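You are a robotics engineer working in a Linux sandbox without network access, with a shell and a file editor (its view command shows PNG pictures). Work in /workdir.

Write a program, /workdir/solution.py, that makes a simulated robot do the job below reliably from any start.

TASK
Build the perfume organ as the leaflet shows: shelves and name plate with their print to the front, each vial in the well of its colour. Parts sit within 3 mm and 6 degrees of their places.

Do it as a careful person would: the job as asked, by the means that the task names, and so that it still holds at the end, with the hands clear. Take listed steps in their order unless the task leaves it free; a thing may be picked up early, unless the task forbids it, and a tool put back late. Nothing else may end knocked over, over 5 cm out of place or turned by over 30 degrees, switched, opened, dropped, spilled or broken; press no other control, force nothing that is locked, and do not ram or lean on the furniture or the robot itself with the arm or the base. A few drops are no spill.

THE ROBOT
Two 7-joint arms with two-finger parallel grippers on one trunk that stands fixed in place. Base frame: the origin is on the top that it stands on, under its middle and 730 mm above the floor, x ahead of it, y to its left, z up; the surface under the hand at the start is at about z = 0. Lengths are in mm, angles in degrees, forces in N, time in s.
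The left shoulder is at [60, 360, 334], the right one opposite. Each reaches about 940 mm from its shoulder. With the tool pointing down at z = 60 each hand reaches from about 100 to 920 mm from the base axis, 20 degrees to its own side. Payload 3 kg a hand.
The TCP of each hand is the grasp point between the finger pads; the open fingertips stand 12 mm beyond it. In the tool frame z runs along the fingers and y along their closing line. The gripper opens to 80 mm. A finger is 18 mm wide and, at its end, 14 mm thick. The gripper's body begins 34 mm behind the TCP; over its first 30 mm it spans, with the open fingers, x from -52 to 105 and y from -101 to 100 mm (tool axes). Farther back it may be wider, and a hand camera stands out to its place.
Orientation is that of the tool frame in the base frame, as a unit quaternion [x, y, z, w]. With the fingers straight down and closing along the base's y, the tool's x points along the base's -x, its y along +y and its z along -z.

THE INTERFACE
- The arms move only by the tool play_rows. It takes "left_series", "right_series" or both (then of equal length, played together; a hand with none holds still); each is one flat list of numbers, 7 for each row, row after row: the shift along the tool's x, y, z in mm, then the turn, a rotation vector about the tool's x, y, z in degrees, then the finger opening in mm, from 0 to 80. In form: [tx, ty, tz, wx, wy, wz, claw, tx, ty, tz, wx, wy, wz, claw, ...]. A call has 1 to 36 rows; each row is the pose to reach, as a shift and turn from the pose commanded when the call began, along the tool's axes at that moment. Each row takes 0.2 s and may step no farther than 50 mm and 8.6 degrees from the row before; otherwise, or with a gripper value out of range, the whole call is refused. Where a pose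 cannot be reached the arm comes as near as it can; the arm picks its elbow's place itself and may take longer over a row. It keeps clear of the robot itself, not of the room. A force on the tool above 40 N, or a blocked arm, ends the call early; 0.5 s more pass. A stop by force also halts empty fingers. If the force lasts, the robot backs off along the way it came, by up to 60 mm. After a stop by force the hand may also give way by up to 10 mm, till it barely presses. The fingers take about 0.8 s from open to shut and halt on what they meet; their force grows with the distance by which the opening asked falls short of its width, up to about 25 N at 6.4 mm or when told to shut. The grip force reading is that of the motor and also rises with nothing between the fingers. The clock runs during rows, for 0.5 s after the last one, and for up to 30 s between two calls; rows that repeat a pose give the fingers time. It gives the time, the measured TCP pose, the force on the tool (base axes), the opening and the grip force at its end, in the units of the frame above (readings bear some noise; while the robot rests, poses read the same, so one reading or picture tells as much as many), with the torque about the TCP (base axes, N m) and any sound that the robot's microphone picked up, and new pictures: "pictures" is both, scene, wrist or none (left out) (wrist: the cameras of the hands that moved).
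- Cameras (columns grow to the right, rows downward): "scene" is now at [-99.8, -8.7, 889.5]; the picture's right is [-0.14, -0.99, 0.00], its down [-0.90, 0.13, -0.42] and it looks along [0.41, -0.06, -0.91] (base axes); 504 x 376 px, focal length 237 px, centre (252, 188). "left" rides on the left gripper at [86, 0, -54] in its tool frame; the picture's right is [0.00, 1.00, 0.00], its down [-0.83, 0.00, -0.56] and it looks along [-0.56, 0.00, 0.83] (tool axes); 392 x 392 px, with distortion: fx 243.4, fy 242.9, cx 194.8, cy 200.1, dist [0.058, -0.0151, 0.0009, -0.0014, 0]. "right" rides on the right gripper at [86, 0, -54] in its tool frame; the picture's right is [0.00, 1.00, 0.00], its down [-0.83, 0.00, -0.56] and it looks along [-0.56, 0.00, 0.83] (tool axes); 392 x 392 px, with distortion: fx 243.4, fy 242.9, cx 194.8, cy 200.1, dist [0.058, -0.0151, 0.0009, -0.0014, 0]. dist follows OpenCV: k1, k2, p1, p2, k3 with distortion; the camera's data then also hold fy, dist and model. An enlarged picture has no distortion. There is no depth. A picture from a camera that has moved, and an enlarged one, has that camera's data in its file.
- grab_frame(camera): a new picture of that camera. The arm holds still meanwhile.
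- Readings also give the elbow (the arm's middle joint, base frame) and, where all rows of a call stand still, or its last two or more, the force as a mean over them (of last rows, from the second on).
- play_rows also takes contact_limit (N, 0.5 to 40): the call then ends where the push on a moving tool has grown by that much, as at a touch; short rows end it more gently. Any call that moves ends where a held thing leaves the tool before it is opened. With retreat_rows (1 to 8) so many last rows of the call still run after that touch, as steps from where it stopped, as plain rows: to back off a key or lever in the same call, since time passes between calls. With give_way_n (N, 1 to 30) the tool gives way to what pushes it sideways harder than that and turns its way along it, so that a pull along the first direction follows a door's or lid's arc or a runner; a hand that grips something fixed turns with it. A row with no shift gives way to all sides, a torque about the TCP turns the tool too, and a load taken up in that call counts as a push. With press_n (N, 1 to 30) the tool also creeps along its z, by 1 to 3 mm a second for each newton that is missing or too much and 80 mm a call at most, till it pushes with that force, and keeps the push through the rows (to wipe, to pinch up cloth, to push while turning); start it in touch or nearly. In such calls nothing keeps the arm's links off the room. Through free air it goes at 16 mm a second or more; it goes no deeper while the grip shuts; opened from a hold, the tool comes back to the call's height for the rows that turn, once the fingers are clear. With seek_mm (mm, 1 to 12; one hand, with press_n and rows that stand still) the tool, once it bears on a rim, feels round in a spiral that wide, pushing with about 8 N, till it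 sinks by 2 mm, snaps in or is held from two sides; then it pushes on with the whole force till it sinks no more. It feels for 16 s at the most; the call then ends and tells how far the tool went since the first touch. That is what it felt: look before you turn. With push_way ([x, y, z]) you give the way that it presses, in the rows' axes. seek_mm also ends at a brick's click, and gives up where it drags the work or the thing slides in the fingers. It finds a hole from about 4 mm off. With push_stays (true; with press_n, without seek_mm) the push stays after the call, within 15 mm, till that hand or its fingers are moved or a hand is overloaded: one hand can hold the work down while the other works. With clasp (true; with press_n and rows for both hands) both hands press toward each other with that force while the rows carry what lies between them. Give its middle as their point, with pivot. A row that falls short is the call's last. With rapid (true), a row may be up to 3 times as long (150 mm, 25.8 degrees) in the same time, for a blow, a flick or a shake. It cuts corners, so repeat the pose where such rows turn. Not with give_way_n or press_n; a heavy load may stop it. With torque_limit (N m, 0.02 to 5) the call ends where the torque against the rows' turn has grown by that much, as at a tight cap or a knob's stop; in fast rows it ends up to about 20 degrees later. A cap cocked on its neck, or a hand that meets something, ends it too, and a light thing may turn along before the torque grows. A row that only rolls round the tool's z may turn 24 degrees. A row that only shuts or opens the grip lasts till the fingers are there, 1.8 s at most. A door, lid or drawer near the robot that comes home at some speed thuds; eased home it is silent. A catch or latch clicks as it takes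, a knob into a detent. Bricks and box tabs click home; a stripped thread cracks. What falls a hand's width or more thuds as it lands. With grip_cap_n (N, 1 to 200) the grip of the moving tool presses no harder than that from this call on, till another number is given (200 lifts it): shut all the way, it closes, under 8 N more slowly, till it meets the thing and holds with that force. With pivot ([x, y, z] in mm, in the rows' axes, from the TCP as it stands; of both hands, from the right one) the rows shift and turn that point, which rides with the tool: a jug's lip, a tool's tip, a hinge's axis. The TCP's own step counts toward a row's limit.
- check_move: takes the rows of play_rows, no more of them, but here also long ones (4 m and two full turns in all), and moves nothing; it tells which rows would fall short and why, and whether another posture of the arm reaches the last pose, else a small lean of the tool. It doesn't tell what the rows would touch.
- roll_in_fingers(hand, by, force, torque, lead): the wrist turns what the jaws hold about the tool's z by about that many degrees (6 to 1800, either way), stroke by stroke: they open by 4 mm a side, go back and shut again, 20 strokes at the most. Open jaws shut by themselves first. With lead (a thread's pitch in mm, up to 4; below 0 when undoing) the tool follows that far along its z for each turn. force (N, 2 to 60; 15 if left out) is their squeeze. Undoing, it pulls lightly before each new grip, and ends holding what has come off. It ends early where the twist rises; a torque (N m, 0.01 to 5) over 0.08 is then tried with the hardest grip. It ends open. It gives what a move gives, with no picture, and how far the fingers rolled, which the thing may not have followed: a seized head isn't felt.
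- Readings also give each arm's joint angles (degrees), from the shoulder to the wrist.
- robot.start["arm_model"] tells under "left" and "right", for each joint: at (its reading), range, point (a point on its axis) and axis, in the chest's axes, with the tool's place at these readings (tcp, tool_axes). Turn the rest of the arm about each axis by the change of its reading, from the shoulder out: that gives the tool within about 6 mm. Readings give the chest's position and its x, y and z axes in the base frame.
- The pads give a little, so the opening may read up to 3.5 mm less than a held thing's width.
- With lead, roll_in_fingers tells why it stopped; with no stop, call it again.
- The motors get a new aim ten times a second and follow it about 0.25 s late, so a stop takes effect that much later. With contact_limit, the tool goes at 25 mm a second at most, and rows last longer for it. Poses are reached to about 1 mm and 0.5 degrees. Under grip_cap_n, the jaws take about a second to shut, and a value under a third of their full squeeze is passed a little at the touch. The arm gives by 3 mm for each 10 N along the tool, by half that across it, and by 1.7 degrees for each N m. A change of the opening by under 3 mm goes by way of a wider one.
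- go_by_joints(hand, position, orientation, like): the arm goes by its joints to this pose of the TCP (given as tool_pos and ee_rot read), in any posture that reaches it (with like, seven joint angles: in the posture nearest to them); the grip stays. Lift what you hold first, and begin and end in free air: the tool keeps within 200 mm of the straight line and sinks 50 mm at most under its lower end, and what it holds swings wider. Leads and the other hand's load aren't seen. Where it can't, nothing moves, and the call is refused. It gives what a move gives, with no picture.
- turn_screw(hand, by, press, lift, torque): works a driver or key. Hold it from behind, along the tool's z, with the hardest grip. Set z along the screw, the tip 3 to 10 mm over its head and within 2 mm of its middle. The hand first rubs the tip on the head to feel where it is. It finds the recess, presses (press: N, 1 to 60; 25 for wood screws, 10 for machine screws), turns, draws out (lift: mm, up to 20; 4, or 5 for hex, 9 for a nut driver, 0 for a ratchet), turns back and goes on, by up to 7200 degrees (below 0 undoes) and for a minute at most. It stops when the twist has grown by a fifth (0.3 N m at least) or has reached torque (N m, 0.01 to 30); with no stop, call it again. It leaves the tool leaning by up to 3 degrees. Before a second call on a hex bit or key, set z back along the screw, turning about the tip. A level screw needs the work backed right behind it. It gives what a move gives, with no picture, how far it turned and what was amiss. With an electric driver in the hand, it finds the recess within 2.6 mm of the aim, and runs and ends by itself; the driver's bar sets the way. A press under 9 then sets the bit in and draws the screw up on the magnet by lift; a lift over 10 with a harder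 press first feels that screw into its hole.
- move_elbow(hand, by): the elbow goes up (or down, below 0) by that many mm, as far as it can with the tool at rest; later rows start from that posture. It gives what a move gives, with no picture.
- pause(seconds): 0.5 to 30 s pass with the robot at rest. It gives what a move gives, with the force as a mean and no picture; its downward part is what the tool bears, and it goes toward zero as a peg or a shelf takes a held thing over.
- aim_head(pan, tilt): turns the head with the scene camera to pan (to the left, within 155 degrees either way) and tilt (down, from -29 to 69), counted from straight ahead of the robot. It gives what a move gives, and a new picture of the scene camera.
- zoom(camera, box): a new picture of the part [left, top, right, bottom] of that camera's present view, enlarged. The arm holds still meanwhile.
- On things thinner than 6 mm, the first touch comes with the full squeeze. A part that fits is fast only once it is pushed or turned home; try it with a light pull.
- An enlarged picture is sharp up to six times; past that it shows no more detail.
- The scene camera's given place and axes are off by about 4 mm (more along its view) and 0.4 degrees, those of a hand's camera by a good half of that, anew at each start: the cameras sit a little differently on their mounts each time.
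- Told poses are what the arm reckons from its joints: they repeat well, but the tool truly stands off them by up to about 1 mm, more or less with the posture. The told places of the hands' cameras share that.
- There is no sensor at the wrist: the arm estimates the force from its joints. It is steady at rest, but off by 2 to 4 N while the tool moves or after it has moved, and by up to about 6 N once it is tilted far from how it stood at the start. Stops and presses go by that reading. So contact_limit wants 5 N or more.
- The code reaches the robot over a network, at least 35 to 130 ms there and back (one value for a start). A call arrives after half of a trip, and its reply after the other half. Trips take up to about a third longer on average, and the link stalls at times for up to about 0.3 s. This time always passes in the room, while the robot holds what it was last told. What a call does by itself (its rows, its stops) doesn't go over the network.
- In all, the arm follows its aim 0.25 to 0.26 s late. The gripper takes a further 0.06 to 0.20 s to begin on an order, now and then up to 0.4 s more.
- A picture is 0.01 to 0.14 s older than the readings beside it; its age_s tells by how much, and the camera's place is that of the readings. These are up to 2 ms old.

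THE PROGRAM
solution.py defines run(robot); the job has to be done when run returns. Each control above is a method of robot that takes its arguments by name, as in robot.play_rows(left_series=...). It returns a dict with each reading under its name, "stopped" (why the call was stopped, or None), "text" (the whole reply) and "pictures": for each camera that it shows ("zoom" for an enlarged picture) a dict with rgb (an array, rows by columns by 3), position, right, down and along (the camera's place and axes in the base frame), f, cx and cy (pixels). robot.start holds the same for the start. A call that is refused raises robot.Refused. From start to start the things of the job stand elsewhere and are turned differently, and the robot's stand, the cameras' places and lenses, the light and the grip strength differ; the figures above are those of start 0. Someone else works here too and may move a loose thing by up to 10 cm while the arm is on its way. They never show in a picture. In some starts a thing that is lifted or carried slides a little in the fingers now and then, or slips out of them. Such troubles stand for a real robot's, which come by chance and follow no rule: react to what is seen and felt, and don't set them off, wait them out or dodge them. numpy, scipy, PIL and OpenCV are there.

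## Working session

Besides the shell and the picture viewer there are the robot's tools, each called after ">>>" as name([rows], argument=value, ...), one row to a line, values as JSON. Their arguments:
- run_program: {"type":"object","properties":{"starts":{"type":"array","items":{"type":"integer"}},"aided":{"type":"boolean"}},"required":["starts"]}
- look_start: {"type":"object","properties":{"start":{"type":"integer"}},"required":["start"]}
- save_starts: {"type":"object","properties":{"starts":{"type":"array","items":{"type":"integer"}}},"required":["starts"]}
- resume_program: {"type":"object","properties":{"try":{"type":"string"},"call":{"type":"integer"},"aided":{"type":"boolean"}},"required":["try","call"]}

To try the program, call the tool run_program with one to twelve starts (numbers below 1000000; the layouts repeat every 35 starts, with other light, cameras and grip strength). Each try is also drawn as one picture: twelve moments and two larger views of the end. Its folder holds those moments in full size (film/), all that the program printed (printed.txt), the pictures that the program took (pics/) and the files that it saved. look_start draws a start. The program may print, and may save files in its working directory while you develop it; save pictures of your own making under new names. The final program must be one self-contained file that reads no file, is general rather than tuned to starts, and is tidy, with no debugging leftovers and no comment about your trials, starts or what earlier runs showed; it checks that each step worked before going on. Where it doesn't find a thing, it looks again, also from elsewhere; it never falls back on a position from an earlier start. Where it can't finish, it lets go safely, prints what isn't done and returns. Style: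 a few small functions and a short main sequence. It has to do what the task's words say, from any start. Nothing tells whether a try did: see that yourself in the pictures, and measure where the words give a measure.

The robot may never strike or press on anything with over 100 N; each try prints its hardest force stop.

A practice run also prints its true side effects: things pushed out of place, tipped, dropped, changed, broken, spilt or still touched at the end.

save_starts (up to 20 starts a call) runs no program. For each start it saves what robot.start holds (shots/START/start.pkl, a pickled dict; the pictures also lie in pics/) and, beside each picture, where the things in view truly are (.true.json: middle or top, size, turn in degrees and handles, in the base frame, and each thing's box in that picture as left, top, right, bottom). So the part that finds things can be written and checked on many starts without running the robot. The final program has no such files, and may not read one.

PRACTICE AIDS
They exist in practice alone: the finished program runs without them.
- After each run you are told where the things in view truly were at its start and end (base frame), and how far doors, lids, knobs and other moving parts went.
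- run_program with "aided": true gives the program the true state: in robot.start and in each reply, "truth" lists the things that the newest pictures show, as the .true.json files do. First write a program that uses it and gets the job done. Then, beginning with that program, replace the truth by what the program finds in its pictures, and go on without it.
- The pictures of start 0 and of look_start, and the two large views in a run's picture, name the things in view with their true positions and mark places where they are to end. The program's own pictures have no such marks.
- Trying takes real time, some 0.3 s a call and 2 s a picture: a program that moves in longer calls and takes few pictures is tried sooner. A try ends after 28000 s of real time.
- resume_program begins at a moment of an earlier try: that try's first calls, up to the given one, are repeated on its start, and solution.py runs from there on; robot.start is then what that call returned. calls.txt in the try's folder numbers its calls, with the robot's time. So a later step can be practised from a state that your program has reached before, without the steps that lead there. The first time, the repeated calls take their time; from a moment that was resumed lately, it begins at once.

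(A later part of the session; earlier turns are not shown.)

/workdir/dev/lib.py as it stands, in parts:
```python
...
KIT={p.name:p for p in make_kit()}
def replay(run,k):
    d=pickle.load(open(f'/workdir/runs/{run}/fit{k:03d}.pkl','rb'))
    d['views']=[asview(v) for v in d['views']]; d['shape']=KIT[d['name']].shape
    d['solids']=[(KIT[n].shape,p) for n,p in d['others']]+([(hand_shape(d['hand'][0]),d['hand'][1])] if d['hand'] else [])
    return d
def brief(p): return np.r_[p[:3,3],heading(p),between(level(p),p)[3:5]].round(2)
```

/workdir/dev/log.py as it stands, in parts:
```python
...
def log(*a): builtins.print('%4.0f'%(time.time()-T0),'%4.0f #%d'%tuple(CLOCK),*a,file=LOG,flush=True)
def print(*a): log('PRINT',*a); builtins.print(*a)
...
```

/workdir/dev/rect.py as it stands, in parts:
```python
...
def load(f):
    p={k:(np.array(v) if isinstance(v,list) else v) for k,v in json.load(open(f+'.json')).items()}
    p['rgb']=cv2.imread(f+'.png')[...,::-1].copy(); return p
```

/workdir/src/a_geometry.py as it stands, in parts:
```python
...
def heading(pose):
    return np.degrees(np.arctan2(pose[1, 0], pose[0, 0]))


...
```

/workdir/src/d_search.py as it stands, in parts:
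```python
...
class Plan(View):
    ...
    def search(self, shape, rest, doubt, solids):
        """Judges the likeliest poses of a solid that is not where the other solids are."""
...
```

>>> run_program(starts=[5,7,11,12,15,16])

```text
start 5: the program ran to its end; ended at 574 s after 355 calls; force stops 0; side effects: none; picture: runs/033_start5/film.png
truly, at the start (base frame, mm): organ base middle [414.0, -9.0, 8.0], turned 95.0 degrees; stepped side middle [364.0, -341.0, 52.0], turned -92.0 degrees; stepped side middle [362.0, -387.0, 52.0], turned -92.0 degrees; green organ shelf middle [348.0, 265.0, 20.0], turned -90.0 degrees; black essence vial middle [440.0, -241.0, 43.0], turned -92.0 degrees; red essence vial middle [299.0, -180.0, 43.0], turned -92.0 degrees; blue essence vial middle [366.0, -293.0, 43.0], turned -92.0 degrees; pink organ shelf middle [418.0, 265.0, 20.0], turned -90.0 degrees; pink essence vial middle [443.0, -186.0, 43.0], turned -92.0 degrees; purple essence vial middle [294.0, -290.0, 43.0], turned -92.0 degrees; white essence vial middle [368.0, -238.0, 43.0], turned -92.0 degrees; cream organ shelf middle [218.0, 265.0, 8.0], turned -92.0 degrees; yellow essence vial middle [371.0, -183.0, 43.0], turned -92.0 degrees; orange essence vial middle [438.0, -296.0, 43.0], turned -92.0 degrees; green essence vial middle [296.0, -235.0, 43.0], turned -92.0 degrees; name plate middle [488.0, 265.0, 21.0], turned -90.0 degrees
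truly, at the end (base frame, mm): organ base middle [307.0, -11.0, 8.0], turned 96.0 degrees; stepped side middle [281.0, 82.0, 54.0], turned 96.0 degrees; stepped side middle [300.0, -108.0, 54.0], turned 96.0 degrees; green organ shelf middle [348.0, 265.0, 20.0], turned -90.0 degrees; black essence vial middle [440.0, -241.0, 43.0], turned -92.0 degrees; red essence vial middle [299.0, -180.0, 43.0], turned -92.0 degrees; blue essence vial middle [366.0, -293.0, 43.0], turned -92.0 degrees; pink organ shelf middle [471.0, -1.0, 8.0], turned 90.0 degrees; pink essence vial middle [443.0, -186.0, 43.0], turned -92.0 degrees; purple essence vial middle [294.0, -290.0, 43.0], turned -92.0 degrees; white essence vial middle [368.0, -238.0, 43.0], turned -92.0 degrees; cream organ shelf middle [247.0, -17.0, 96.0], turned 96.0 degrees; yellow essence vial middle [371.0, -183.0, 43.0], turned -92.0 degrees; orange essence vial middle [438.0, -296.0, 43.0], turned -92.0 degrees; green essence vial middle [296.0, -235.0, 43.0], turned -92.0 degrees; name plate middle [488.0, 265.0, 21.0], turned -90.0 degrees
the rose shelf does not go in
the rose shelf lies badly in the hand
stopped in row 7 (right hand): the force on the tool changed by as much as was asked; the commanded pose now lies on the row's line, as far along as the tool got
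stopped in row 8 (right hand): the force on the tool changed by as much as was asked; the commanded pose now lies on the row's line, as far along as the tool got
the rose shelf does not go in
the rose shelf lies badly in the hand
not done: ['rose shelf', 'teal shelf', 'yellow vial', 'orange vial', 'green vial', 'pink vial', 'purple vial', 'white vial', 'black vial', 'red vial', 'blue vial', 'name plate']

start 7: the program ran to its end; ended at 538 s after 353 calls; force stops 0; side effects: none; picture: runs/033_start7/film.png
truly, at the start (base frame, mm): organ base middle [321.0, -7.0, 8.0], turned 83.0 degrees; stepped side middle [373.0, -337.0, 52.0], turned -90.0 degrees; stepped side middle [373.0, -383.0, 52.0], turned -90.0 degrees; green organ shelf middle [351.0, 341.0, 20.0], turned -93.0 degrees; black essence vial middle [445.0, -234.0, 43.0], turned -90.0 degrees; red essence vial middle [301.0, -179.0, 43.0], turned -90.0 degrees; blue essence vial middle [373.0, -289.0, 43.0], turned -90.0 degrees; pink organ shelf middle [417.0, 267.0, 20.0], turned -91.0 degrees; pink essence vial middle [445.0, -179.0, 43.0], turned -90.0 degrees; purple essence vial middle [301.0, -289.0, 43.0], turned -90.0 degrees; white essence vial middle [373.0, -234.0, 43.0], turned -90.0 degrees; cream organ shelf middle [224.0, 281.0, 16.0], turned -81.0 degrees; yellow essence vial middle [373.0, -179.0, 43.0], turned -90.0 degrees; orange essence vial middle [445.0, -289.0, 43.0], turned -90.0 degrees; green essence vial middle [301.0, -234.0, 43.0], turned -90.0 degrees; name plate middle [487.0, 265.0, 21.0], turned -91.0 degrees
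truly, at the end (base frame, mm): organ base middle [319.0, -6.0, 8.0], turned 83.0 degrees; stepped side middle [327.0, 89.0, 64.0], turned 88.0 degrees; stepped side middle [290.0, -103.0, 54.0], turned 83.0 degrees; green organ shelf middle [351.0, 341.0, 20.0], turned -93.0 degrees; black essence vial middle [445.0, -234.0, 43.0], turned -90.0 degrees; red essence vial middle [301.0, -179.0, 43.0], turned -90.0 degrees; blue essence vial middle [373.0, -289.0, 43.0], turned -90.0 degrees; pink organ shelf middle [470.0, 0.0, 8.0], turned -90.0 degrees; pink essence vial middle [445.0, -179.0, 43.0], turned -90.0 degrees; purple essence vial middle [301.0, -289.0, 43.0], turned -90.0 degrees; white essence vial middle [373.0, -234.0, 43.0], turned -90.0 degrees; cream organ shelf middle [265.0, -9.0, 101.0], turned 79.0 degrees; yellow essence vial middle [373.0, -179.0, 43.0], turned -90.0 degrees; orange essence vial middle [445.0, -289.0, 43.0], turned -90.0 degrees; green essence vial middle [301.0, -234.0, 43.0], turned -90.0 degrees; name plate middle [487.0, 265.0, 21.0], turned -91.0 degrees
the base is not where it was
the rose shelf does not go in
stopped in row 8 (right hand): the force on the tool changed by as much as was asked; the commanded pose now lies on the row's line, as far along as the tool got
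the rose shelf does not go in
the rose shelf lies badly in the hand
stopped in row 7 (right hand): the force on the tool changed by as much as was asked; the commanded pose now lies on the row's line, as far along as the tool got
stopped in row 7 (right hand): the force on the tool changed by as much as was asked; the commanded pose now lies on the row's line, as far along as the tool got
not done: ['rose shelf', 'teal shelf', 'yellow vial', 'orange vial', 'green vial', 'pink vial', 'purple vial', 'white vial', 'black vial', 'red vial', 'blue vial', 'name plate']

start 11: the program ran to its end; ended at 406 s after 375 calls; force stops 0; side effects: none; picture: runs/033_start11/film.png
truly, at the start (base frame, mm): organ base middle [313.0, 2.0, 8.0], turned 1.0 degrees; stepped side middle [367.0, -338.0, 52.0], turned -87.0 degrees; stepped side middle [370.0, -384.0, 52.0], turned -87.0 degrees; green organ shelf middle [342.0, 257.0, 20.0], turned -94.0 degrees; black essence vial middle [434.0, -232.0, 43.0], turned -87.0 degrees; red essence vial middle [287.0, -184.0, 43.0], turned -87.0 degrees; blue essence vial middle [365.0, -290.0, 43.0], turned -87.0 degrees; pink organ shelf middle [412.0, 253.0, 20.0], turned -94.0 degrees; pink essence vial middle [431.0, -177.0, 43.0], turned -87.0 degrees; purple essence vial middle [293.0, -294.0, 43.0], turned -87.0 degrees; white essence vial middle [362.0, -235.0, 43.0], turned -87.0 degrees; cream organ shelf middle [218.0, 342.0, 17.0], turned -140.0 degrees; yellow essence vial middle [359.0, -180.0, 43.0], turned -87.0 degrees; orange essence vial middle [437.0, -287.0, 43.0], turned -87.0 degrees; green essence vial middle [290.0, -239.0, 43.0], turned -87.0 degrees; name plate middle [482.0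, 248.0, 21.0], turned -94.0 degrees
truly, at the end (base frame, mm): organ base middle [313.0, 2.0, 8.0], turned 1.0 degrees; stepped side middle [408.0, 20.0, 54.0], turned 1.0 degrees; stepped side middle [218.0, 16.0, 54.0], turned 1.0 degrees; green organ shelf middle [342.0, 257.0, 20.0], turned -94.0 degrees; black essence vial middle [434.0, -232.0, 43.0], turned -87.0 degrees; red essence vial middle [287.0, -184.0, 43.0], turned -87.0 degrees; blue essence vial middle [365.0, -290.0, 43.0], turned -87.0 degrees; pink organ shelf middle [412.0, 253.0, 20.0], turned -94.0 degrees; pink essence vial middle [431.0, -177.0, 43.0], turned -87.0 degrees; purple essence vial middle [293.0, -294.0, 43.0], turned -87.0 degrees; white essence vial middle [362.0, -235.0, 43.0], turned -87.0 degrees; cream organ shelf middle [218.0, 342.0, 17.0], turned -140.0 degrees; yellow essence vial middle [359.0, -180.0, 43.0], turned -87.0 degrees; orange essence vial middle [437.0, -287.0, 43.0], turned -87.0 degrees; green essence vial middle [290.0, -239.0, 43.0], turned -87.0 degrees; name plate middle [482.0, 248.0, 21.0], turned -94.0 degrees
no hand can bring the cream shelf to its place
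no hand can bring the cream shelf to its place
no hand can bring the cream shelf to its place
no hand can bring the cream shelf to its place
no hand can bring the cream shelf to its place
no hand can bring the cream shelf to its place
not done: ['cream shelf', 'rose shelf', 'teal shelf', 'yellow vial', 'orange vial', 'green vial', 'pink vial', 'purple vial', 'white vial', 'black vial', 'red vial', 'blue vial', 'name plate']

start 12: the program ran to its end; ended at 854 s after 642 calls; force stops 0; side effects: none; picture: runs/033_start12/film.png
truly, at the start (base frame, mm): organ base middle [416.0, -28.0, 8.0], turned -85.0 degrees; stepped side middle [363.0, -357.0, 52.0], turned -92.0 degrees; stepped side middle [361.0, -403.0, 52.0], turned -92.0 degrees; green organ shelf middle [338.0, 258.0, 20.0], turned -88.0 degrees; black essence vial middle [439.0, -257.0, 43.0], turned -92.0 degrees; red essence vial middle [297.0, -197.0, 43.0], turned -92.0 degrees; blue essence vial middle [365.0, -309.0, 43.0], turned -92.0 degrees; pink organ shelf middle [407.0, 261.0, 20.0], turned -88.0 degrees; pink essence vial middle [441.0, -202.0, 43.0], turned -92.0 degrees; purple essence vial middle [293.0, -306.0, 43.0], turned -92.0 degrees; white essence vial middle [367.0, -254.0, 43.0], turned -92.0 degrees; cream organ shelf middle [206.0, 327.0, 16.0], turned -67.0 degrees; yellow essence vial middle [369.0, -199.0, 43.0], turned -92.0 degrees; orange essence vial middle [437.0, -312.0, 43.0], turned -92.0 degrees; green essence vial middle [295.0, -252.0, 43.0], turned -92.0 degrees; name plate middle [477.0, 264.0, 21.0], turned -88.0 degrees
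truly, at the end (base frame, mm): organ base middle [416.0, -28.0, 8.0], turned -85.0 degrees; stepped side middle [441.0, -121.0, 54.0], turned -85.0 degrees; stepped side middle [424.0, 68.0, 54.0], turned -85.0 degrees; green organ shelf middle [389.0, -30.0, 40.0], turned -85.0 degrees; black essence vial middle [383.0, 26.0, 72.0], turned -85.0 degrees; red essence vial middle [390.0, -31.0, 72.0], turned -85.0 degrees; blue essence vial middle [395.0, -86.0, 72.0], turned -85.0 degrees; pink organ shelf middle [432.0, -27.0, 68.0], turned -85.0 degrees; pink essence vial middle [426.0, 28.0, 100.0], turned -85.0 degrees; purple essence vial middle [432.0, -28.0, 100.0], turned -85.0 degrees; white essence vial middle [437.0, -83.0, 100.0], turned -85.0 degrees; cream organ shelf middle [477.0, -22.0, 96.0], turned -85.0 degrees; yellow essence vial middle [471.0, 33.0, 128.0], turned -85.0 degrees; orange essence vial middle [477.0, -22.0, 128.0], turned -85.0 degrees; green essence vial middle [481.0, -79.0, 128.0], turned -85.0 degrees; name plate middle [345.0, -34.0, 24.0], turned -85.0 degrees
the right side is not where it was
the right side does not go in
not done: []

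start 15: the program ran to its end; ended at 962 s after 655 calls; force stops 0; side effects: none; picture: runs/033_start15/film.png
truly, at the start (base frame, mm): organ base middle [351.0, -14.0, 8.0], turned 21.0 degrees; stepped side middle [345.0, -351.0, 52.0], turned -89.0 degrees; stepped side middle [346.0, -397.0, 52.0], turned -89.0 degrees; green organ shelf middle [347.0, 268.0, 20.0], turned -89.0 degrees; black essence vial middle [414.0, -246.0, 43.0], turned -89.0 degrees; red essence vial middle [269.0, -194.0, 43.0], turned -89.0 degrees; blue essence vial middle [343.0, -303.0, 43.0], turned -89.0 degrees; pink organ shelf middle [417.0, 269.0, 20.0], turned -89.0 degrees; pink essence vial middle [413.0, -191.0, 43.0], turned -89.0 degrees; purple essence vial middle [272.0, -304.0, 43.0], turned -89.0 degrees; white essence vial middle [342.0, -248.0, 43.0], turned -89.0 degrees; cream organ shelf middle [194.0, 272.0, 14.0], turned 74.0 degrees; yellow essence vial middle [341.0, -193.0, 43.0], turned -89.0 degrees; orange essence vial middle [415.0, -301.0, 43.0], turned -89.0 degrees; green essence vial middle [270.0, -249.0, 43.0], turned -89.0 degrees; name plate middle [487.0, 270.0, 21.0], turned -89.0 degrees
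truly, at the end (base frame, mm): organ base middle [351.0, -14.0, 8.0], turned 21.0 degrees; stepped side middle [256.0, -33.0, 54.0], turned 21.0 degrees; stepped side middle [434.0, 36.0, 54.0], turned 21.0 degrees; green organ shelf middle [362.0, -39.0, 40.0], turned 21.0 degrees; black essence vial middle [309.0, -60.0, 72.0], turned 26.0 degrees; red essence vial middle [362.0, -40.0, 72.0], turned 21.0 degrees; blue essence vial middle [414.0, -19.0, 72.0], turned 22.0 degrees; pink organ shelf middle [345.0, 1.0, 68.0], turned 21.0 degrees; pink essence vial middle [293.0, -20.0, 100.0], turned 21.0 degrees; purple essence vial middle [346.0, 0.0, 100.0], turned 21.0 degrees; white essence vial middle [399.0, 21.0, 100.0], turned 21.0 degrees; cream organ shelf middle [330.0, 42.0, 96.0], turned 21.0 degrees; yellow essence vial middle [277.0, 22.0, 128.0], turned 21.0 degrees; orange essence vial middle [330.0, 42.0, 128.0], turned 21.0 degrees; green essence vial middle [383.0, 62.0, 128.0], turned 21.0 degrees; name plate middle [487.0, 270.0, 21.0], turned -89.0 degrees
the cream shelf lies badly in the hand
the blue vial is not where it was
the fingers missed the blue vial
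the blue vial is not where it was
the blue vial is not where it was
the blue vial is not where it was
no hand can bring the blue vial to its place
not done: ['blue vial', 'name plate']

start 16: the program ran to its end; ended at 972 s after 693 calls; force stops 0; side effects: none; picture: runs/033_start16/film.png
truly, at the start (base frame, mm): organ base middle [338.0, -16.0, 8.0], turned 174.0 degrees; stepped side middle [369.0, -370.0, 52.0], turned -91.0 degrees; stepped side middle [369.0, -416.0, 52.0], turned -91.0 degrees; green organ shelf middle [342.0, 285.0, 20.0], turned -89.0 degrees; black essence vial middle [443.0, -268.0, 43.0], turned -91.0 degrees; red essence vial middle [300.0, -211.0, 43.0], turned -91.0 degrees; blue essence vial middle [370.0, -322.0, 43.0], turned -91.0 degrees; pink organ shelf middle [412.0, 286.0, 20.0], turned -89.0 degrees; pink essence vial middle [444.0, -213.0, 43.0], turned -91.0 degrees; purple essence vial middle [298.0, -321.0, 43.0], turned -91.0 degrees; white essence vial middle [371.0, -267.0, 43.0], turned -91.0 degrees; cream organ shelf middle [245.0, 348.0, 20.0], turned 109.0 degrees; yellow essence vial middle [372.0, -212.0, 43.0], turned -91.0 degrees; orange essence vial middle [442.0, -323.0, 43.0], turned -91.0 degrees; green essence vial middle [299.0, -266.0, 43.0], turned -91.0 degrees; name plate middle [482.0, 287.0, 21.0], turned -89.0 degrees
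truly, at the end (base frame, mm): organ base middle [338.0, -17.0, 8.0], turned 174.0 degrees; stepped side middle [242.0, -23.0, 54.0], turned 174.0 degrees; stepped side middle [431.0, -44.0, 54.0], turned 174.0 degrees; green organ shelf middle [341.0, 10.0, 40.0], turned 173.0 degrees; black essence vial middle [397.0, 4.0, 72.0], turned 173.0 degrees; red essence vial middle [341.0, 10.0, 72.0], turned 173.0 degrees; blue essence vial middle [285.0, 17.0, 72.0], turned 174.0 degrees; pink organ shelf middle [336.0, -33.0, 68.0], turned 174.0 degrees; pink essence vial middle [392.0, -40.0, 100.0], turned 173.0 degrees; purple essence vial middle [337.0, -33.0, 100.0], turned 174.0 degrees; white essence vial middle [281.0, -27.0, 100.0], turned 174.0 degrees; cream organ shelf middle [332.0, -77.0, 96.0], turned 174.0 degrees; yellow essence vial middle [388.0, -83.0, 128.0], turned 174.0 degrees; orange essence vial middle [333.0, -76.0, 128.0], turned 174.0 degrees; green essence vial middle [276.0, -71.0, 128.0], turned 174.0 degrees; name plate middle [346.0, 54.0, 24.0], turned 174.0 degrees
the teal shelf is not where it was
not done: []
```

```bash
cd /workdir; awk '/install rose/{f=1} f' runs/033_start5/log.txt | grep -v "^.\{12,20\} *[lr] [0-9]*  \[" | head -48 | cut -c1-200
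```

```text
 481  262 #156 install rose shelf
 481  262 #156 route rose shelf
 485  262 #158   -> right [ 28.   0.  19.  -0.   0. -90.] 
 492  269 #164   fit 42 rose shelf 0.86 d [-0.05  2.43  5.1   1.09 -0.1  -0.13] at [417.9 265.5  12.2 -89.8   0.2]
 493  269 #166 pick right rose shelf
 496  271 #169   fit 43 rose shelf 0.87 d [-0.12 -0.11  0.17 -0.04  0.04 -0.02] at [417.8 265.6  12.3 -89.8   0.3]
 500  275 #171     r 7 {'contact_limit': 7} [417.9, 237.8, 31.5] gap 42.1 F [-1.2, 1.0, 1.1]  err [-0.1  0.2  0.2]  
 506  279 #173 put right
 519  286 #177   fit 44 base 0.85 d [ 0.13  1.76 -1.16  0.03  0.02 -0.09] at [305.9 -11.5   0.7  96.    0. ]
 519  286 #177   fit 45 left side 0.89 d [-0.23  0.53  0.85  0.06 -0.03  0.08] at [ 299.7 -107.5    6.2   96.3    0.4]
 520  286 #177   fit 46 right side 0.95 d [-0.53  0.42 -0.02  0.05  0.08 -0.1 ] at [279.8  81.6   6.2  95.7   0.2]
 521  286 #178   fit 47 rose shelf 0.82 d [-0.13 -0.21  0.33 -0.05  0.06  0.09] at [290.8 -12.5 131.1  95.9   0.1]
 522  286 #178   fit 48 rose shelf 0.78 d [-0.12 -0.28  0.39 -0.12  0.09  0.12] at [290.9 -12.5 131.2  96.    0.1]
 522  286 #178   fit 49 rose shelf 0.80 d [-0.11 -0.34  0.42 -0.22  0.1   0.14] at [291.  -12.5 131.2  96.    0.2]
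 526  290 #179     r 9 {'contact_limit': 10} [286.2, 15.3, 107.5] gap 27.0 F [-1.6, -0.3, 1.6]  err [-0.4  0.6  0.6]  
 528  290 #180   fit 50 base 0.80 d [-0.09 -0.22 -0.19  0.01  0.04  0.01] at [306.1 -11.6   0.5  96.    0. ]
 528  290 #180   fit 51 left side 0.00 d [ 0.  0.  0. -0.  0. -0.] at [ 299.9 -107.6    6.    96.3    0.4]
 528  290 #180   fit 52 right side 0.93 d [ 0.16  0.13 -0.2   0.08  0.04  0.03] at [279.9  81.7   5.8  95.8   0.2]
 529  290 #181   fit 53 rose shelf 0.87 d [ 0.01 -0.02  0.07  0.14  0.07  0.08] at [288.2 -12.5  88.8  96.    0.1]
 530  290 #181   fit 54 rose shelf 0.88 d [0.   0.02 0.07 0.26 0.08 0.08] at [288.2 -12.5  88.8  96.    0.2]
 530  290 #181   fit 55 rose shelf 0.88 d [0.   0.04 0.07 0.31 0.09 0.08] at [288.2 -12.5  88.8  96.    0.3]
 537  294 #183     r 29 {'contact_limit': 5} [287.4, 15.6, 103.9] gap 27.0 F [-3.0, -0.4, 3.2] stopped in row 3 (right hand): touch err [ 0.6  0.9 26.8]  
 543  296 #185     r 28 {'contact_limit': 5} [287.2, 15.1, 103.9] gap 27.0 F [-1.7, -0.4, 3.6] stopped in row 3 (right hand): touch err [ 0.8  0.1 26.8]  
 551  299 #187     r 28 {'contact_limit': 5} [287.2, 13.8, 103.7] gap 27.0 F [-1.9, 0.8, 5.2] stopped in row 3 (right hand): touch err [ 0.4 -0.2 26.6]  
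 557  302 #189     r 28 {'contact_limit': 5} [287.9, 15.5, 102.8] gap 27.0 F [-1.3, 0.8, 4.3] stopped in row 4 (right hand): touch err [ 0.6  0.1 25.7]  
 564  305 #191     r 27 {'contact_limit': 5} [287.7, 15.8, 102.3] gap 27.0 F [1.0, -0.9, 6.3] stopped in row 4 (right hand): touch err [ 1.9  1.3 25.2]  
 569  307 #193     r 26 {'contact_limit': 5} [288.5, 15.6, 101.7] gap 27.0 F [-1.4, 0.2, 6.5] stopped in row 3 (right hand): touch err [ 0.8  1.5 24.6]  
 575  310 #195     r 26 {'contact_limit': 5} [287.9, 16.0, 101.4] gap 27.0 F [1.0, 0.1, 4.3] stopped in row 4 (right hand): touch err [ 1.5  0.1 24.3]  
 581  313 #197     r 26 {'contact_limit': 5} [288.0, 14.8, 101.2] gap 27.0 F [1.1, 0.3, 5.1] stopped in row 3 (right hand): touch err [ 1.8  1.3 24.1]  
 586  315 #199     r 25 {'contact_limit': 5} [288.5, 15.9, 99.3] gap 27.0 F [-0.3, 0.7, -1.0] stopped in row 3 (right hand): touch err [ 0.4  0.7 22.2]  
 592  318 #201     r 24 {'contact_limit': 5} [287.3, 15.3, 98.9] gap 27.0 F [0.8, 1.1, 1.0] stopped in row 5 (right hand): touch err [ 1.9  0.  21.8]  
 592  318 #201 PRINT the rose shelf does not go in
 594  319 #202 survey 3
 624  323 #208   NOTE rose shelf [ 448.3 -398.3  210.1   37.3    0.8] False
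 624  323 #208 install rose shelf
 624  323 #208 route rose shelf
 648  323 #209   -> right [ 27.93   0.1   18.7    0.06  -0.02 -90.12] 
 648  323 #209 put right
 657  346 #212   fit 56 base 0.77 d [ 0.01  0.22 -0.19 -0.07 -0.05  0.03] at [305.9 -11.6   0.3  96.    0.1]
 657  346 #212   fit 57 left side 0.86 d [ 0.01 -0.03  0.22 -0.02  0.02 -0.11] at [ 299.8 -107.6    6.    96.2    0.4]
 657  346 #212   fit 58 right side 0.89 d [-0.05 -0.36  0.01 -0.02  0.03  0.09] at [279.9  81.6   5.6  95.9   0.2]
 659  346 #213   fit 59 rose shelf 0.41 d [ 0.07  0.15  0.01 -0.01 -0.07  0.1 ] at [288.3 -11.2 132.   95.9   0.5]
 659  346 #213   fit 60 rose shelf 0.41 d [ 0.05 -0.24  2.73  0.19 -0.05  0.02] at [288.7 -11.1 134.7  95.8   0.7]
 659  346 #213   fit 61 rose shelf 0.55 d [-0.03  4.12 -1.69 21.86  0.06 -0.11] at [284.3 -11.6 130.3  95.7  22.2]
 659  346 #213 PRINT the rose shelf lies badly in the hand
 661  348 #214 survey 4
 689  352 #220   NOTE rose shelf [ 447.2 -397.6  211.    36.8    0.6] False
 689  352 #220 install rose shelf
```

```bash
cd /workdir/dev && cat > t32.py <<'E'
from lib import *
for run,k in (('033_start5',47),('033_start5',53)):
    d=replay(run,k); P=dict(d['others'])
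    for n,p in P.items(): KIT[n].pose=p
    r=KIT['rose shelf']; print(brief(r.seat),brief(P['left side']),brief(P['right side']),brief(P['base']),brief(P['cream shelf']),brief(d['result'][0]),brief(d['hand'][1]))
E
python3 t32.py; cd ..; awk '/put right/{n++} /install rose/{f=1} f' runs/033_start5/log.txt | sed -n 10,32p | cut -c1-200
```

```text
[289.58 -13.09  60.17  95.97   0.     0.  ] [ 299.69 -107.52    6.18   96.29   -0.26   -0.36] [279.78  81.61   6.16  95.73  -0.11   0.11] [305.87 -11.55   0.69  95.96   0.     0.  ] [246.15 -16.56  87.    95.84   0.04  -0.19] [290.83 -12.5  131.12  95.94  -0.03  -0.08] [ 287.85   15.27  149.89    5.91 -179.94    0.  ]
[289.77 -13.06  59.87  95.99   0.     0.  ] [ 299.94 -107.59    5.98   96.3    -0.26   -0.36] [279.86  81.69   5.76  95.77  -0.03   0.15] [306.1  -11.62   0.5   95.97   0.     0.  ] [246.38 -16.64  86.81  95.85   0.04  -0.19] [288.24 -12.49  88.8   96.01   0.11   0.  ] [ 285.25   15.27  107.5     5.9  -179.95    0.  ]
 498  273 #170     r 5  [418.9, 237.1, 45.2] gap 42.1 F [-0.9, -0.8, 0.7]  err [ 0.9 -0.4 -0.1]  
 500  275 #171     r 7 {'contact_limit': 7} [417.9, 237.8, 31.5] gap 42.1 F [-1.2, 1.0, 1.1]  err [-0.1  0.2  0.2]  
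 502  277 #172     r 2  [417.9, 237.7, 31.3] gap 27.0 F [-2.4, 1.1, 3.5]  err [-0.   0.  -0.1]  
 506  279 #173     r 7  [417.6, 237.6, 61.0] gap 27.0 F [-1.1, -0.3, -0.6]  err [-0.3 -0.1 -0.3]  
 506  279 #173 put right
 518  286 #176     r 5  [288.9, 15.2, 149.7] gap 27.0 F [-0.8, 0.6, 1.6]  err [ 0.   0.2 -0.2]  [34, 1, 25, 149, -1, 30, -127]
 519  286 #177   fit 44 base 0.85 d [ 0.13  1.76 -1.16  0.03  0.02 -0.09] at [305.9 -11.5   0.7  96.    0. ]
 519  286 #177   fit 45 left side 0.89 d [-0.23  0.53  0.85  0.06 -0.03  0.08] at [ 299.7 -107.5    6.2   96.3    0.4]
 520  286 #177   fit 46 right side 0.95 d [-0.53  0.42 -0.02  0.05  0.08 -0.1 ] at [279.8  81.6   6.2  95.7   0.2]
 521  286 #178   fit 47 rose shelf 0.82 d [-0.13 -0.21  0.33 -0.05  0.06  0.09] at [290.8 -12.5 131.1  95.9   0.1]
 522  286 #178   fit 48 rose shelf 0.78 d [-0.12 -0.28  0.39 -0.12  0.09  0.12] at [290.9 -12.5 131.2  96.    0.1]
 522  286 #178   fit 49 rose shelf 0.80 d [-0.11 -0.34  0.42 -0.22  0.1   0.14] at [291.  -12.5 131.2  96.    0.2]
 526  290 #179     r 9 {'contact_limit': 10} [286.2, 15.3, 107.5] gap 27.0 F [-1.6, -0.3, 1.6]  err [-0.4  0.6  0.6]  
 528  290 #180   fit 50 base 0.80 d [-0.09 -0.22 -0.19  0.01  0.04  0.01] at [306.1 -11.6   0.5  96.    0. ]
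 528  290 #180   fit 51 left side 0.00 d [ 0.  0.  0. -0.  0. -0.] at [ 299.9 -107.6    6.    96.3    0.4]
 528  290 #180   fit 52 right side 0.93 d [ 0.16  0.13 -0.2   0.08  0.04  0.03] at [279.9  81.7   5.8  95.8   0.2]
 529  290 #181   fit 53 rose shelf 0.87 d [ 0.01 -0.02  0.07  0.14  0.07  0.08] at [288.2 -12.5  88.8  96.    0.1]
 530  290 #181   fit 54 rose shelf 0.88 d [0.   0.02 0.07 0.26 0.08 0.08] at [288.2 -12.5  88.8  96.    0.2]
 530  290 #181   fit 55 rose shelf 0.88 d [0.   0.04 0.07 0.31 0.09 0.08] at [288.2 -12.5  88.8  96.    0.3]
 534  292 #182     r 5  [287.6, 16.9, 104.2] gap 27.3 F [-2.2, -0.8, 23.9]  err [0.8 2.2 8.6]  
 537  294 #183     r 29 {'contact_limit': 5} [287.4, 15.6, 103.9] gap 27.0 F [-3.0, -0.4, 3.2] stopped in row 3 (right hand): touch err [ 0.6  0.9 26.8]  
 541  295 #184     r 4  [287.1, 15.5, 103.8] gap 27.0 F [-4.5, -2.4, 23.4]  err [0.7 0.5 8.2]  
 543  296 #185     r 28 {'contact_limit': 5} [287.2, 15.1, 103.9] gap 27.0 F [-1.7, -0.4, 3.6] stopped in row 3 (right hand): touch err [ 0.8  0.1 26.8]  
```

```bash
cd /workdir/dev && cat > t33.py <<'E'
from lib import *
import re
for run in ('033_start5','033_start7','033_start12','033_start16'):
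    last=None; out={'l':[],'r':[]}
    for l in open(f'/workdir/runs/{run}/log.txt'):
        m=re.search(r' ([lr]) \d+ (\{.*\})? \[([-\d., ]+)\] gap',l)
        if m: last=(m[1],np.array(eval(m[3])))
        m=re.search(r'fit (\d+) ',l)
        if m and last:
            h=replay(run,int(m[1]))['hand'][1]; out[last[0]].append((h[:3,3]-last[1])@h[:3,:3]); last=None
    for k,v in out.items(): print(run,k,len(v),np.mean(v,0),np.std(v,0))
E
python3 t33.py; python3 -c "
import pickle,numpy as np
for s in (5,7,12,16):
    d=pickle.load(open(f'/workdir/shots/{s}/start.pkl','rb'))
    print(s,d['right_tool_pos'],d['right_ee_rot'],{k:v for k,v in d['pictures']['right'].items() if k in('position','right','down','along')})
"
```

```text
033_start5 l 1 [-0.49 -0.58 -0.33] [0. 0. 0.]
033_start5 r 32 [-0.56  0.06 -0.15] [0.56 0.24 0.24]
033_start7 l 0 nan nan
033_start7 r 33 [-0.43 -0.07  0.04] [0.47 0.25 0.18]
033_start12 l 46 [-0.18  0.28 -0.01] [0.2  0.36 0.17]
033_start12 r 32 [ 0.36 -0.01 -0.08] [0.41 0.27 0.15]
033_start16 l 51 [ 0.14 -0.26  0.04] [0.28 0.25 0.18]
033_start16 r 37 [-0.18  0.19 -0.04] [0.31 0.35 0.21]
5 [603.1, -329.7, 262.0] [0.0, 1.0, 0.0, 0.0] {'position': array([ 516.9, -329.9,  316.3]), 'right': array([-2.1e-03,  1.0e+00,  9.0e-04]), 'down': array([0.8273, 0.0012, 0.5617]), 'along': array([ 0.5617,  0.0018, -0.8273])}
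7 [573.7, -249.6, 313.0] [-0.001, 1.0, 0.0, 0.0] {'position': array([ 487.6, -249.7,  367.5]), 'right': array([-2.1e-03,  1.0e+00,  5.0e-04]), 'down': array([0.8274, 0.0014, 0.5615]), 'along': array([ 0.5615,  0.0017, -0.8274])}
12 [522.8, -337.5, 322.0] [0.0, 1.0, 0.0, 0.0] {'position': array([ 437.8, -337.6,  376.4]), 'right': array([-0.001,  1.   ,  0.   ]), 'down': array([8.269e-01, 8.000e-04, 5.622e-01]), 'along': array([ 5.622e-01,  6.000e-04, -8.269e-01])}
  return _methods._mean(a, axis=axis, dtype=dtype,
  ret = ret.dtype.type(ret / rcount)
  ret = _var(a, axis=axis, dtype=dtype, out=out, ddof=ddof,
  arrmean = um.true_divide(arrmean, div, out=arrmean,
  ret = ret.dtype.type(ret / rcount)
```

```bash
cd /workdir/dev && cat > t34.py <<'E'
from lib import *
import re
for run in ('033_start5','033_start12'):
    last=None; n=0
    for l in open(f'/workdir/runs/{run}/log.txt'):
        m=re.search(r' ([lr]) (\d+) (\{.*\})? \[([-\d., ]+)\] gap.*err (\[.*?\])',l)
        if m: last=(m[1],np.array(eval(m[4])),m[2],m[5])
        m=re.search(r'fit (\d+) ',l)
        if m and last:
            d=replay(run,int(m[1])); h=d['hand'][1]; n+=1
            if n<24: print(last[0],last[2].rjust(2),last[1],'yaw %4.0f'%heading(h),'d',(h[:3,3]-last[1]),'tool',(h[:3,3]-last[1])@h[:3,:3],last[3])
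            last=None
    print()
E
python3 t34.py
```

```text
l  3 [509.1  36.1 104.8] yaw -174 d [ 0.37 -0.54  0.5 ] tool [-0.49 -0.58 -0.33] [ 0.2  0.4 -0.4]
r  3 [ 390.6 -422.3  163. ] yaw   -3 d [-0.99  0.27  0.37] tool [-1.01 -0.22 -0.36] [-0.5 -0.4 -0.2]
r  3 [ 393.5 -388.2  123.5] yaw   -2 d [-1.16  0.04  0.36] tool [-1.16  0.01 -0.36] [ 0.5 -0.3 -0.6]
r  5 [ 267.8 -110.8  150.5] yaw -174 d [-0.22 -0.04 -0.26] tool [ 0.22 -0.02  0.26] [0.4 0.8 0.6]
r  9 [ 270.5 -109.7  106.1] yaw -174 d [-0.15  0.21  0.15] tool [ 0.13  0.22 -0.15] [-0.1  0.2  0.1]
r  2 [ 270.3 -109.9  167.3] yaw -174 d [0.   0.26 0.05] tool [-0.03  0.26 -0.05] [-0.2  0.2 -0.2]
r  3 [ 392.9 -375.3  163.5] yaw   -3 d [-1.35  0.18  0.15] tool [-1.32 -0.11  0.34] [0.2 0.7 0.3]
r  4 [ 410.6 -342.1  121.7] yaw   -2 d [-0.99 -0.09  0.43] tool [-1.08  0.13 -0.06] [-0.1  0.4  0.2]
r  5 [250.2  79.2 152. ] yaw -174 d [-0.03  0.31  0.15] tool [-0.06  0.32 -0.14] [-0.5  0.4 -0.5]
r 10 [250.7  79.2 106.3] yaw -175 d [-0.04  0.16  0.39] tool [-0.11  0.17 -0.37] [-0.1 -0.1 -0.2]
r  3 [247.6 114.4 167.6] yaw -174 d [-0.03  0.1   0.41] tool [-0.12  0.1  -0.39] [-0.2  0.7 -0. ]
r  3 [209.8 198.7 111.3] yaw   -2 d [-1.27  0.2   0.23] tool [-1.28 -0.15 -0.18] [ 0.2  0.2 -0.7]
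r  3 [215.2 237.2  64.6] yaw   -2 d [-1.09  0.13  0.19] tool [-1.09 -0.1  -0.18] [-0.3 -0.3  0.1]
r  3 [245.1  11.1 176.3] yaw -174 d [0.15 0.33 0.7 ] tool [-0.18  0.31 -0.7 ] [ 0.   0.5 -0.5]
r  9 [246.1  10.6 135.4] yaw -174 d [0.07 0.57 0.15] tool [-0.13  0.56 -0.15] [-0.5 -0.2  0.7]
r  3 [242.8  45.5 192.1] yaw -174 d [0.04 0.33 0.45] tool [-0.07  0.33 -0.45] [ 0.1  0.  -0.6]
r  3 [415.3 273.2 111.2] yaw -180 d [-0.11 -0.21  0.28] tool [ 0.12 -0.21 -0.27] [-0.5  0.8  0.1]
r  3 [418.  237.6  77.2] yaw -180 d [-0.09  0.3  -0.15] tool [0.09 0.3  0.15] [-0.2  0.2  1.1]
r  5 [288.9  15.2 149.7] yaw    6 d [-1.04  0.02  0.29] tool [-1.03 -0.13 -0.29] [ 0.   0.2 -0.2]
r  9 [286.2  15.3 107.5] yaw    6 d [-1.05  0.04 -0.1 ] tool [-1.04 -0.14  0.1 ] [-0.4  0.6  0.6]
r 14 [286.5  16.6 150.5] yaw    6 d [-1.06  0.03  0.21] tool [-1.05 -0.14 -0.2 ] [-0.3  1.9  1.9]
r 18 [469.9 -27.7  88.4] yaw -180 d [0.15 0.15 0.16] tool [-0.15  0.15 -0.16] [-0.2  0.2 -0.3]
r  3 [469.   62.4 117.4] yaw  180 d [ 0.15  0.39 -0.1 ] tool [-0.15  0.39  0.1 ] [-0.6 -0.7  0.4]

r  3 [ 401.1 -367.5  163.4] yaw  178 d [-0.13  0.33  0.3 ] tool [ 0.24  0.32 -0.24] [ 0.7 -0.5 -0.1]
r  4 [ 410.1 -405.2  121.4] yaw  178 d [-0.05  0.12  0.03] tool [ 0.06  0.11 -0.  ] [ 0.3 -0.4  0.2]
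r 23 [458.1  74.2 151.9] yaw -175 d [ 0.19 -0.19  0.03] tool [-0.15 -0.2  -0.09] [ 0.9 -0.2  1.1]
r 10 [455.7  71.5 104.6] yaw -175 d [-0.04  0.24  0.5 ] tool [ 0.19  0.24 -0.46] [ 0.5  0.1 -0.8]
r  3 [451.9 106.5 166. ] yaw -175 d [-0.    0.11  0.1 ] tool [ 0.03  0.12 -0.1 ] [-0.2  0.5 -0.7]
r  3 [ 402.1 -321.1  163.4] yaw  178 d [-0.06  0.12 -0.02] tool [0.05 0.12 0.04] [ 0.2  0.1 -0.1]
r  4 [ 411.5 -359.1  121.3] yaw  178 d [0.03 0.37 0.16] tool [ 0.04  0.37 -0.16] [-0.1 -0.1  0.1]
r 14 [ 472.4 -117.7  152.3] yaw -175 d [-0.23  0.13 -0.01] tool [0.2  0.15 0.08] [-0.2  0.1  0.6]
r 10 [ 472.8 -120.8  104.8] yaw -175 d [-0.08  0.02  0.24] tool [ 0.15  0.02 -0.2 ] [ 0.   0.1 -0.1]
r 11 [ 472.5 -120.7  150.9] yaw -175 d [-0.23 -0.1   0.03] tool [ 0.23 -0.08  0.05] [-0.3  0.  -0. ]
r 10 [ 472.3 -121.4  104.8] yaw -175 d [-0.08 -0.17  0.18] tool [ 0.15 -0.16 -0.15] [-0.2 -0.1 -0.1]
r  3 [469.6 -85.2 166.3] yaw -175 d [-0.2   0.08  0.18] tool [ 0.24  0.1  -0.1 ] [0.  0.6 0.3]
r  3 [209.1 235.7 106.4] yaw  -64 d [ 1.06 -0.39  0.2 ] tool [ 0.69 -0.8  -0.44] [-0.1 -0.5 -0.6]
r  3 [241.9 235.8  74. ] yaw  -67 d [ 0.52 -0.59 -0.19] tool [ 0.77 -0.24 -0.02] [-0.1  0.7  0.3]
r 15 [ 483.3 -109.1  176.2] yaw  -85 d [ 0.74 -0.45 -0.09] tool [ 0.52 -0.69 -0.09] [-0.6 -0.9 -0.4]
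r  9 [ 482.7 -107.3  133.9] yaw  -85 d [ 0.47 -0.66 -0.18] tool [ 0.71 -0.42 -0.07] [-0.4  0.3  0.3]
r  3 [ 448.9 -110.8  190.8] yaw  -85 d [ 0.22 -0.55 -0.22] tool [ 0.61 -0.18  0.  ] [ 0.9  0.1 -0.2]
r  3 [409.1 270.4 112.3] yaw -177 d [0.05 0.32 0.08] tool [-0.07  0.32 -0.08] [ 0.3 -0.2  0.1]
r  3 [409.7 233.5  76.6] yaw -178 d [-0.3   0.27 -0.23] tool [0.29 0.28 0.23] [1.  0.7 0.5]
r 13 [434.4 -54.8 148.2] yaw -175 d [ 0.18  0.01 -0.07] tool [-0.18 -0.    0.07] [-0.3 -0.  -0.5]
r  9 [434.5 -54.6 107. ] yaw -175 d [-0.52  0.06  0.04] tool [ 0.51  0.1  -0.04] [ 0.5 -0.1  0.3]
r  3 [430.8 -19.8 163.5] yaw -175 d [-0.28  0.19  0.21] tool [ 0.26  0.21 -0.22] [-0.1 -0.3 -0.1]
r  3 [338.  266.8 113.4] yaw -177 d [ 0.11  0.21 -0.26] tool [-0.13  0.2   0.25] [-0.1  0.1 -0.1]
```

```bash
cd /workdir && grep -v "seen\|^.\{12,20\} *[lr] [0-9]*  \[.*err \[[-0. 1-9]*\] *\(\[.*\]\)\?$" runs/033_start7/log.txt | awk '/install left/{f=1} f' | awk '/fit [0-9]+/{ if($0 ~ /shelf 0\.[6-9]|side 0\.[6-9]|base 0\.[6-9]/) next} /touch/{n++; if(n>3 && n%5) next} {print}' | head -75 | cut -c1-170
```

```text
  95   14 #15 install left side
  95   14 #15 route left side
 128   14 #17   -> right [ 0. 33. 75. -0. -0. 90.] 
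 143   55 #26 pick right left side
 149   61 #31     r 7 {'contact_limit': 7} [404.7, -383.2, 79.7] gap 23.9 F [-0.9, -1.0, 1.5]  err [-0.4  0.   0.1]  
 155   64 #33 put right
 174   72 #38   fit 4 left side 1.00 d [ 0.42  0.07  0.01 -0.04 -0.39 -0.19] at [284.5 -97.6  71.9  82.6   0.5]
 174   72 #38   fit 5 left side 1.00 d [ 0.39 -0.15  0.08 -0.58 -0.38 -0.22] at [284.7 -97.6  71.9  82.5   0.8]
 175   72 #38   fit 6 left side 1.00 d [ 0.39 -0.06  0.48 -0.72 -0.39 -0.23] at [284.6 -97.6  72.3  82.5   0.9]
 180   75 #39     r 9 {'contact_limit': 10} [261.1, -94.1, 105.7] gap 7.5 F [-0.4, 0.2, 1.6]  err [0.4 0.3 0.2]  
 182   75 #41   fit 8 left side 1.00 d [-0.02  0.04  0.03  0.05 -0.03 -0.06] at [293.3 -98.7  30.6  82.5   0.1]
 182   75 #41   fit 9 left side 1.00 d [ 0.03 -0.2  -0.09 -0.44 -0.03 -0.02] at [293.6 -98.7  30.5  82.5   0.5]
 183   75 #41   fit 10 left side 1.00 d [ 0.03 -0.17  0.14 -0.53 -0.03 -0.02] at [293.6 -98.7  30.7  82.5   0.6]
 191   80 #43     r 10 {'contact_limit': 5} [258.5, -94.6, 87.7] gap 7.5 F [-0.6, 0.4, 0.5]  err [-0.1 -0.2  0. ]  
 203   86 #46     r 9 {'contact_limit': 5} [259.7, -94.5, 81.9] gap 7.5 F [-1.5, 0.3, 3.4] stopped in row 9 (right hand): touch err [-0.1  0.1  1.9]  
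 216   93 #54   sits [ 0.59 -0.64 -1.6  -0.07 -0.32  0.01]
 216   93 #54 install right side
 216   93 #54 route right side
 219   93 #56   -> right [  0.    33.    75.   -15.69  15.69  89.  ] 
 232  104 #65 pick right right side
 240  110 #70     r 7 {'contact_limit': 7} [404.8, -337.3, 79.1] gap 23.5 F [0.0, 0.5, 3.6]  err [-0.2  0.3 -0.3]  
 246  113 #72 put right
 273  125 #78     r 10 {'contact_limit': 10} [284.6, 93.2, 105.1] gap 7.5 F [-1.9, 0.3, 1.5]  err [ 0.8 -1.  -0.1]  
 274  125 #79   fit 19 base 1.00 d [ 0.01 -0.17  0.03  0.16 -0.23 -0.02] at [320.3  -6.3  -0.   82.7   0.3]
 286  130 #82     r 10 {'contact_limit': 5} [283.1, 94.1, 88.3] gap 7.5 F [-1.1, -0.1, 1.3]  err [ 0.2 -0.2  0.5]  
 298  136 #85     r 9 {'contact_limit': 5} [283.4, 94.1, 81.3] gap 7.5 F [-1.1, 0.5, 3.5] stopped in row 9 (right hand): touch err [-0.7 -0.1  1.1]  
 308  142 #93   sits [ 0.37  1.16 -0.47 -0.03 -0.23  0.17]
 308  142 #93 install cream shelf
 308  142 #93 route cream shelf
 315  142 #96   -> right [ 0.  0. 18. -0. 20.  0.] 
 323  152 #102   fit 25 cream shelf 1.00 d [ 0.09  8.32 -0.95  3.32  1.47  0.55] at [223.9 280.9   8.  -80.7  11.4]
 326  152 #104 pick right cream shelf
 328  154 #107   fit 26 cream shelf 1.00 d [-0.15  0.18 -0.11  0.05  0.04 -0.01] at [224.1 281.1   7.9 -80.7  11.4]
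 332  158 #109     r 7 {'contact_limit': 7} [222.1, 281.5, 25.8] gap 53.5 F [-0.1, 0.9, 3.6]  err [0.4 0.2 0.1]  
 338  162 #111 put right
 352  169 #115   fit 27 base 0.37 d [-2.12  1.28  0.11 -0.01  0.03  0.19] at [318.7  -8.2   0.1  82.9   0. ]
 352  169 #115 PRINT the base is not where it was
 354  170 #116 survey 2
 376  174 #122   NOTE cream shelf [ 436.7 -379.7  211.2   22.2    0. ] False
 376  174 #122 install cream shelf
 376  174 #122 route cream shelf
 391  174 #123   -> right [-0.18  0.52 18.58  0.07 20.14 -0.06] 
 391  174 #123 put right
 399  190 #126   fit 29 left side 0.00 d [-0.01  0.    0.01 -0.    0.   -0.  ] at [ 292.2 -101.1    5.    83.1    0.3]
 399  190 #126   fit 30 right side 0.00 d [ 0.  0.  0. -0.  0.  0.] at [313.4  87.5   6.1  83.2   0.2]
 401  190 #127   fit 31 cream shelf 0.50 d [ 0.04 -1.34 -1.33 -0.08 -0.28 -0.13] at [260.3   0.6 155.8  83.1   0.2]
 406  193 #128     r 8 {'contact_limit': 10} [258.8, -2.2, 138.2] gap 41.2 F [-1.3, -0.2, 2.6]  err [-0.2  0.4 -0.1]  
 407  193 #129   fit 36 right side 0.00 d [-0.  0.  0.  0. -0.  0.] at [313.8  87.6   6.   83.2   0.2]
 415  197 #132     r 20 {'contact_limit': 5} [259.7, -2.4, 124.7] gap 41.2 F [-0.7, -0.1, 2.4] stopped in row 6 (right hand): touch err [ 0.1  0.1 16. ]  
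 425  202 #136     r 20 {'contact_limit': 5} [259.9, -3.1, 124.5] gap 41.2 F [-0.7, -0.3, 3.2] stopped in row 6 (right hand): touch err [ 0.2  0.1 15.8]  
 466  227 #152   fit 40 cream shelf 1.00 d [ 1.71 -0.06  0.48  0.14  0.06 -0.05] at [259.9  -0.   87.8  83.7   0.2]
 466  227 #152   fit 41 cream shelf 1.00 d [  1.71  -0.06 -13.51   0.14   0.06  -0.05] at [259.9  -0.   87.8  83.7   0.2]
 466  227 #152   sits [ 1.71 -0.06  0.48  0.14  0.06 -0.05]
 466  227 #152 install rose shelf
 466  227 #152 route rose shelf
 470  227 #154   -> right [ 28.   0.  19.  -0.   0. -90.] 
 484  240 #163 pick right rose shelf
 490  246 #168     r 7 {'contact_limit': 7} [416.8, 239.0, 30.5] gap 41.2 F [-0.6, 1.2, 2.3]  err [ 0.   0.1 -0.1]  
 496  249 #170 put right
 516  260 #176     r 8 {'contact_limit': 10} [305.1, 23.9, 110.7] gap 26.7 F [0.9, 0.0, 2.9]  err [-0.2  1.  -0. ]  
 517  260 #177   fit 51 left side 0.00 d [-0.  0.  0.  0.  0.  0.] at [291.5 -99.8   5.6  83.    0.3]
 526  263 #180     r 23 {'contact_limit': 5} [305.9, 23.1, 102.0] gap 26.9 F [0.1, -0.7, 1.2] stopped in row 3 (right hand): touch err [ 0.3  0.3 20.8]  
 547  274 #190     r 21 {'contact_limit': 5} [305.6, 21.7, 101.4] gap 26.9 F [-0.3, 0.3, 2.6] stopped in row 3 (right hand): touch err [-0.9 -0.5 20.2]  
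 565  284 #198 PRINT the rose shelf does not go in
 567  285 #199 survey 3
 601  289 #205   NOTE rose shelf [ 443.  -393.3  205.8   25.5    0.7] False
 601  289 #205 install rose shelf
 601  289 #205 route rose shelf
 622  289 #206   -> right [ 28.05   0.47  23.18  -0.75  -0.24 -90.09] 
 622  289 #206 put right
 631  310 #210   fit 59 rose shelf 0.35 d [ 0.11 -0.15 -0.18  0.07 -0.06  0.08] at [301.3  -4.3 130.6  83.    0.1]
 631  310 #210   fit 60 rose shelf 0.52 d [ 0.22 -0.01 -3.14 -0.46 -0.69  0.82] at [301.2  -4.2 127.6  83.8   0.9]
 632  310 #210   fit 61 rose shelf 0.52 d [ 0.23 -0.4  -3.1  -1.56 -0.63  0.75] at [301.6  -4.2 127.6  83.7   1.7]
 636  314 #211     r 8 {'contact_limit': 10} [305.5, 23.1, 124.2] gap 26.7 F [-0.6, 0.6, 1.2] stopped in row 8 (right hand): touch err [ 0.1 -0.  10.7]  
 636  314 #211 PRINT stopped in row 8 (right hand): the force on the tool changed by as much as was asked; the commanded pose now lies on the row's line, as far along as 
```

```bash
cd /workdir && sed -n '/install cream/,$p' runs/033_start11/log.txt | head -14 | cut -c1-200; grep "seen" runs/033_start11/log.txt | head -7 | cut -c1-100
```

```text
 332  165 #107 install cream shelf
 332  165 #107 route cream shelf
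 339  172 #109     l 27  [219.4, 799.7, 420.8] gap 24.4 F [0.7, -0.1, 0.6]  err [-0.6 -0.3  0.8]  [-55, -17, -13, 124, -4, 73, -7]
 341  172 #110   check: right hand would fall short: row 27, 28, 29 (row 27: the arm would meet the other arm; short by 22.0 mm and 3.0 degrees; no clear posture reaches the last pose from here; it do
 344  172 #111   check: right hand would fall short: row 27, 28, 29, 30 (row 27: the arm would meet the other arm; short by 44.0 mm and 8.0 degrees; no clear posture reaches the last pose from here; i
 346  172 #112   check: right hand would fall short: row 27, 28, 29, 30 (row 27: the arm would meet the other arm; short by 43.0 mm and 8.0 degrees; no clear posture reaches the last pose from here; i
 348  172 #113   check: right hand would fall short: row 27, 28, 29 (row 27: the arm would meet the other arm; short by 19.0 mm and 3.0 degrees; no clear posture reaches the last pose from here; it do
 350  172 #114   check: right hand would fall short: row 27, 28, 30 (row 27: the arm would meet the other arm; short by 34.0 mm and 5.0 degrees; no clear posture reaches the last pose from here; it do
 352  172 #115   check: right hand would fall short: row 27, 28, 29, 30 (row 27: the arm would meet the other arm; short by 77.0 mm and 10.0 degrees; no clear posture reaches the last pose from here; 
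 354  172 #116   check: right hand would fall short: row 27, 28, 29 (row 27: the arm would meet the other arm; short by 18.0 mm and 1.0 degrees; no clear posture reaches the last pose from here; it do
 357  172 #117   check: right hand would fall short: row 27, 28, 30 (row 27: the arm would meet the other arm; short by 32.0 mm and 2.0 degrees; no clear posture reaches the last pose from here; it do
 359  172 #118   check: right hand would fall short: row 27, 28, 29, 30 (row 27: the arm would meet the other arm; short by 74.0 mm and 4.0 degrees; no clear posture reaches the last pose from here; i
 360  176 #120     r 2  [219.1, -799.8, 420.1] gap 54.5 F [1.1, 0.5, 1.2]  err [-0.9  0.2  0.1]  
 371  176 #125   check: right hand would fall short: row 27, 28, 29 (row 27: the arm would meet the other arm; short by 22.0 mm and 3.0 degrees; no clear posture reaches the last pose from here; it do
 109   14 #15   seen base [314.7   1.1   3.2   1.8   0. ] True
 109   14 #15   seen left side [ 376.9 -388.     4.5  -86.7    0.2] False
 109   14 #15   seen right side [ 374.  -341.5    4.5  -86.6    0.2] False
 109   14 #15   seen cream shelf [ 218.1  342.8    7.2 -139.9    6.6] False
 109   14 #15   seen rose shelf [415.4 255.6   7.5 -92.4   1.1] False
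 109   14 #15   seen teal shelf [343.8 258.8   9.6 -92.6   0.8] False
 109   14 #15   seen yellow vial [ 364.8 -182.8    7.9  -90.     0.6] False
```

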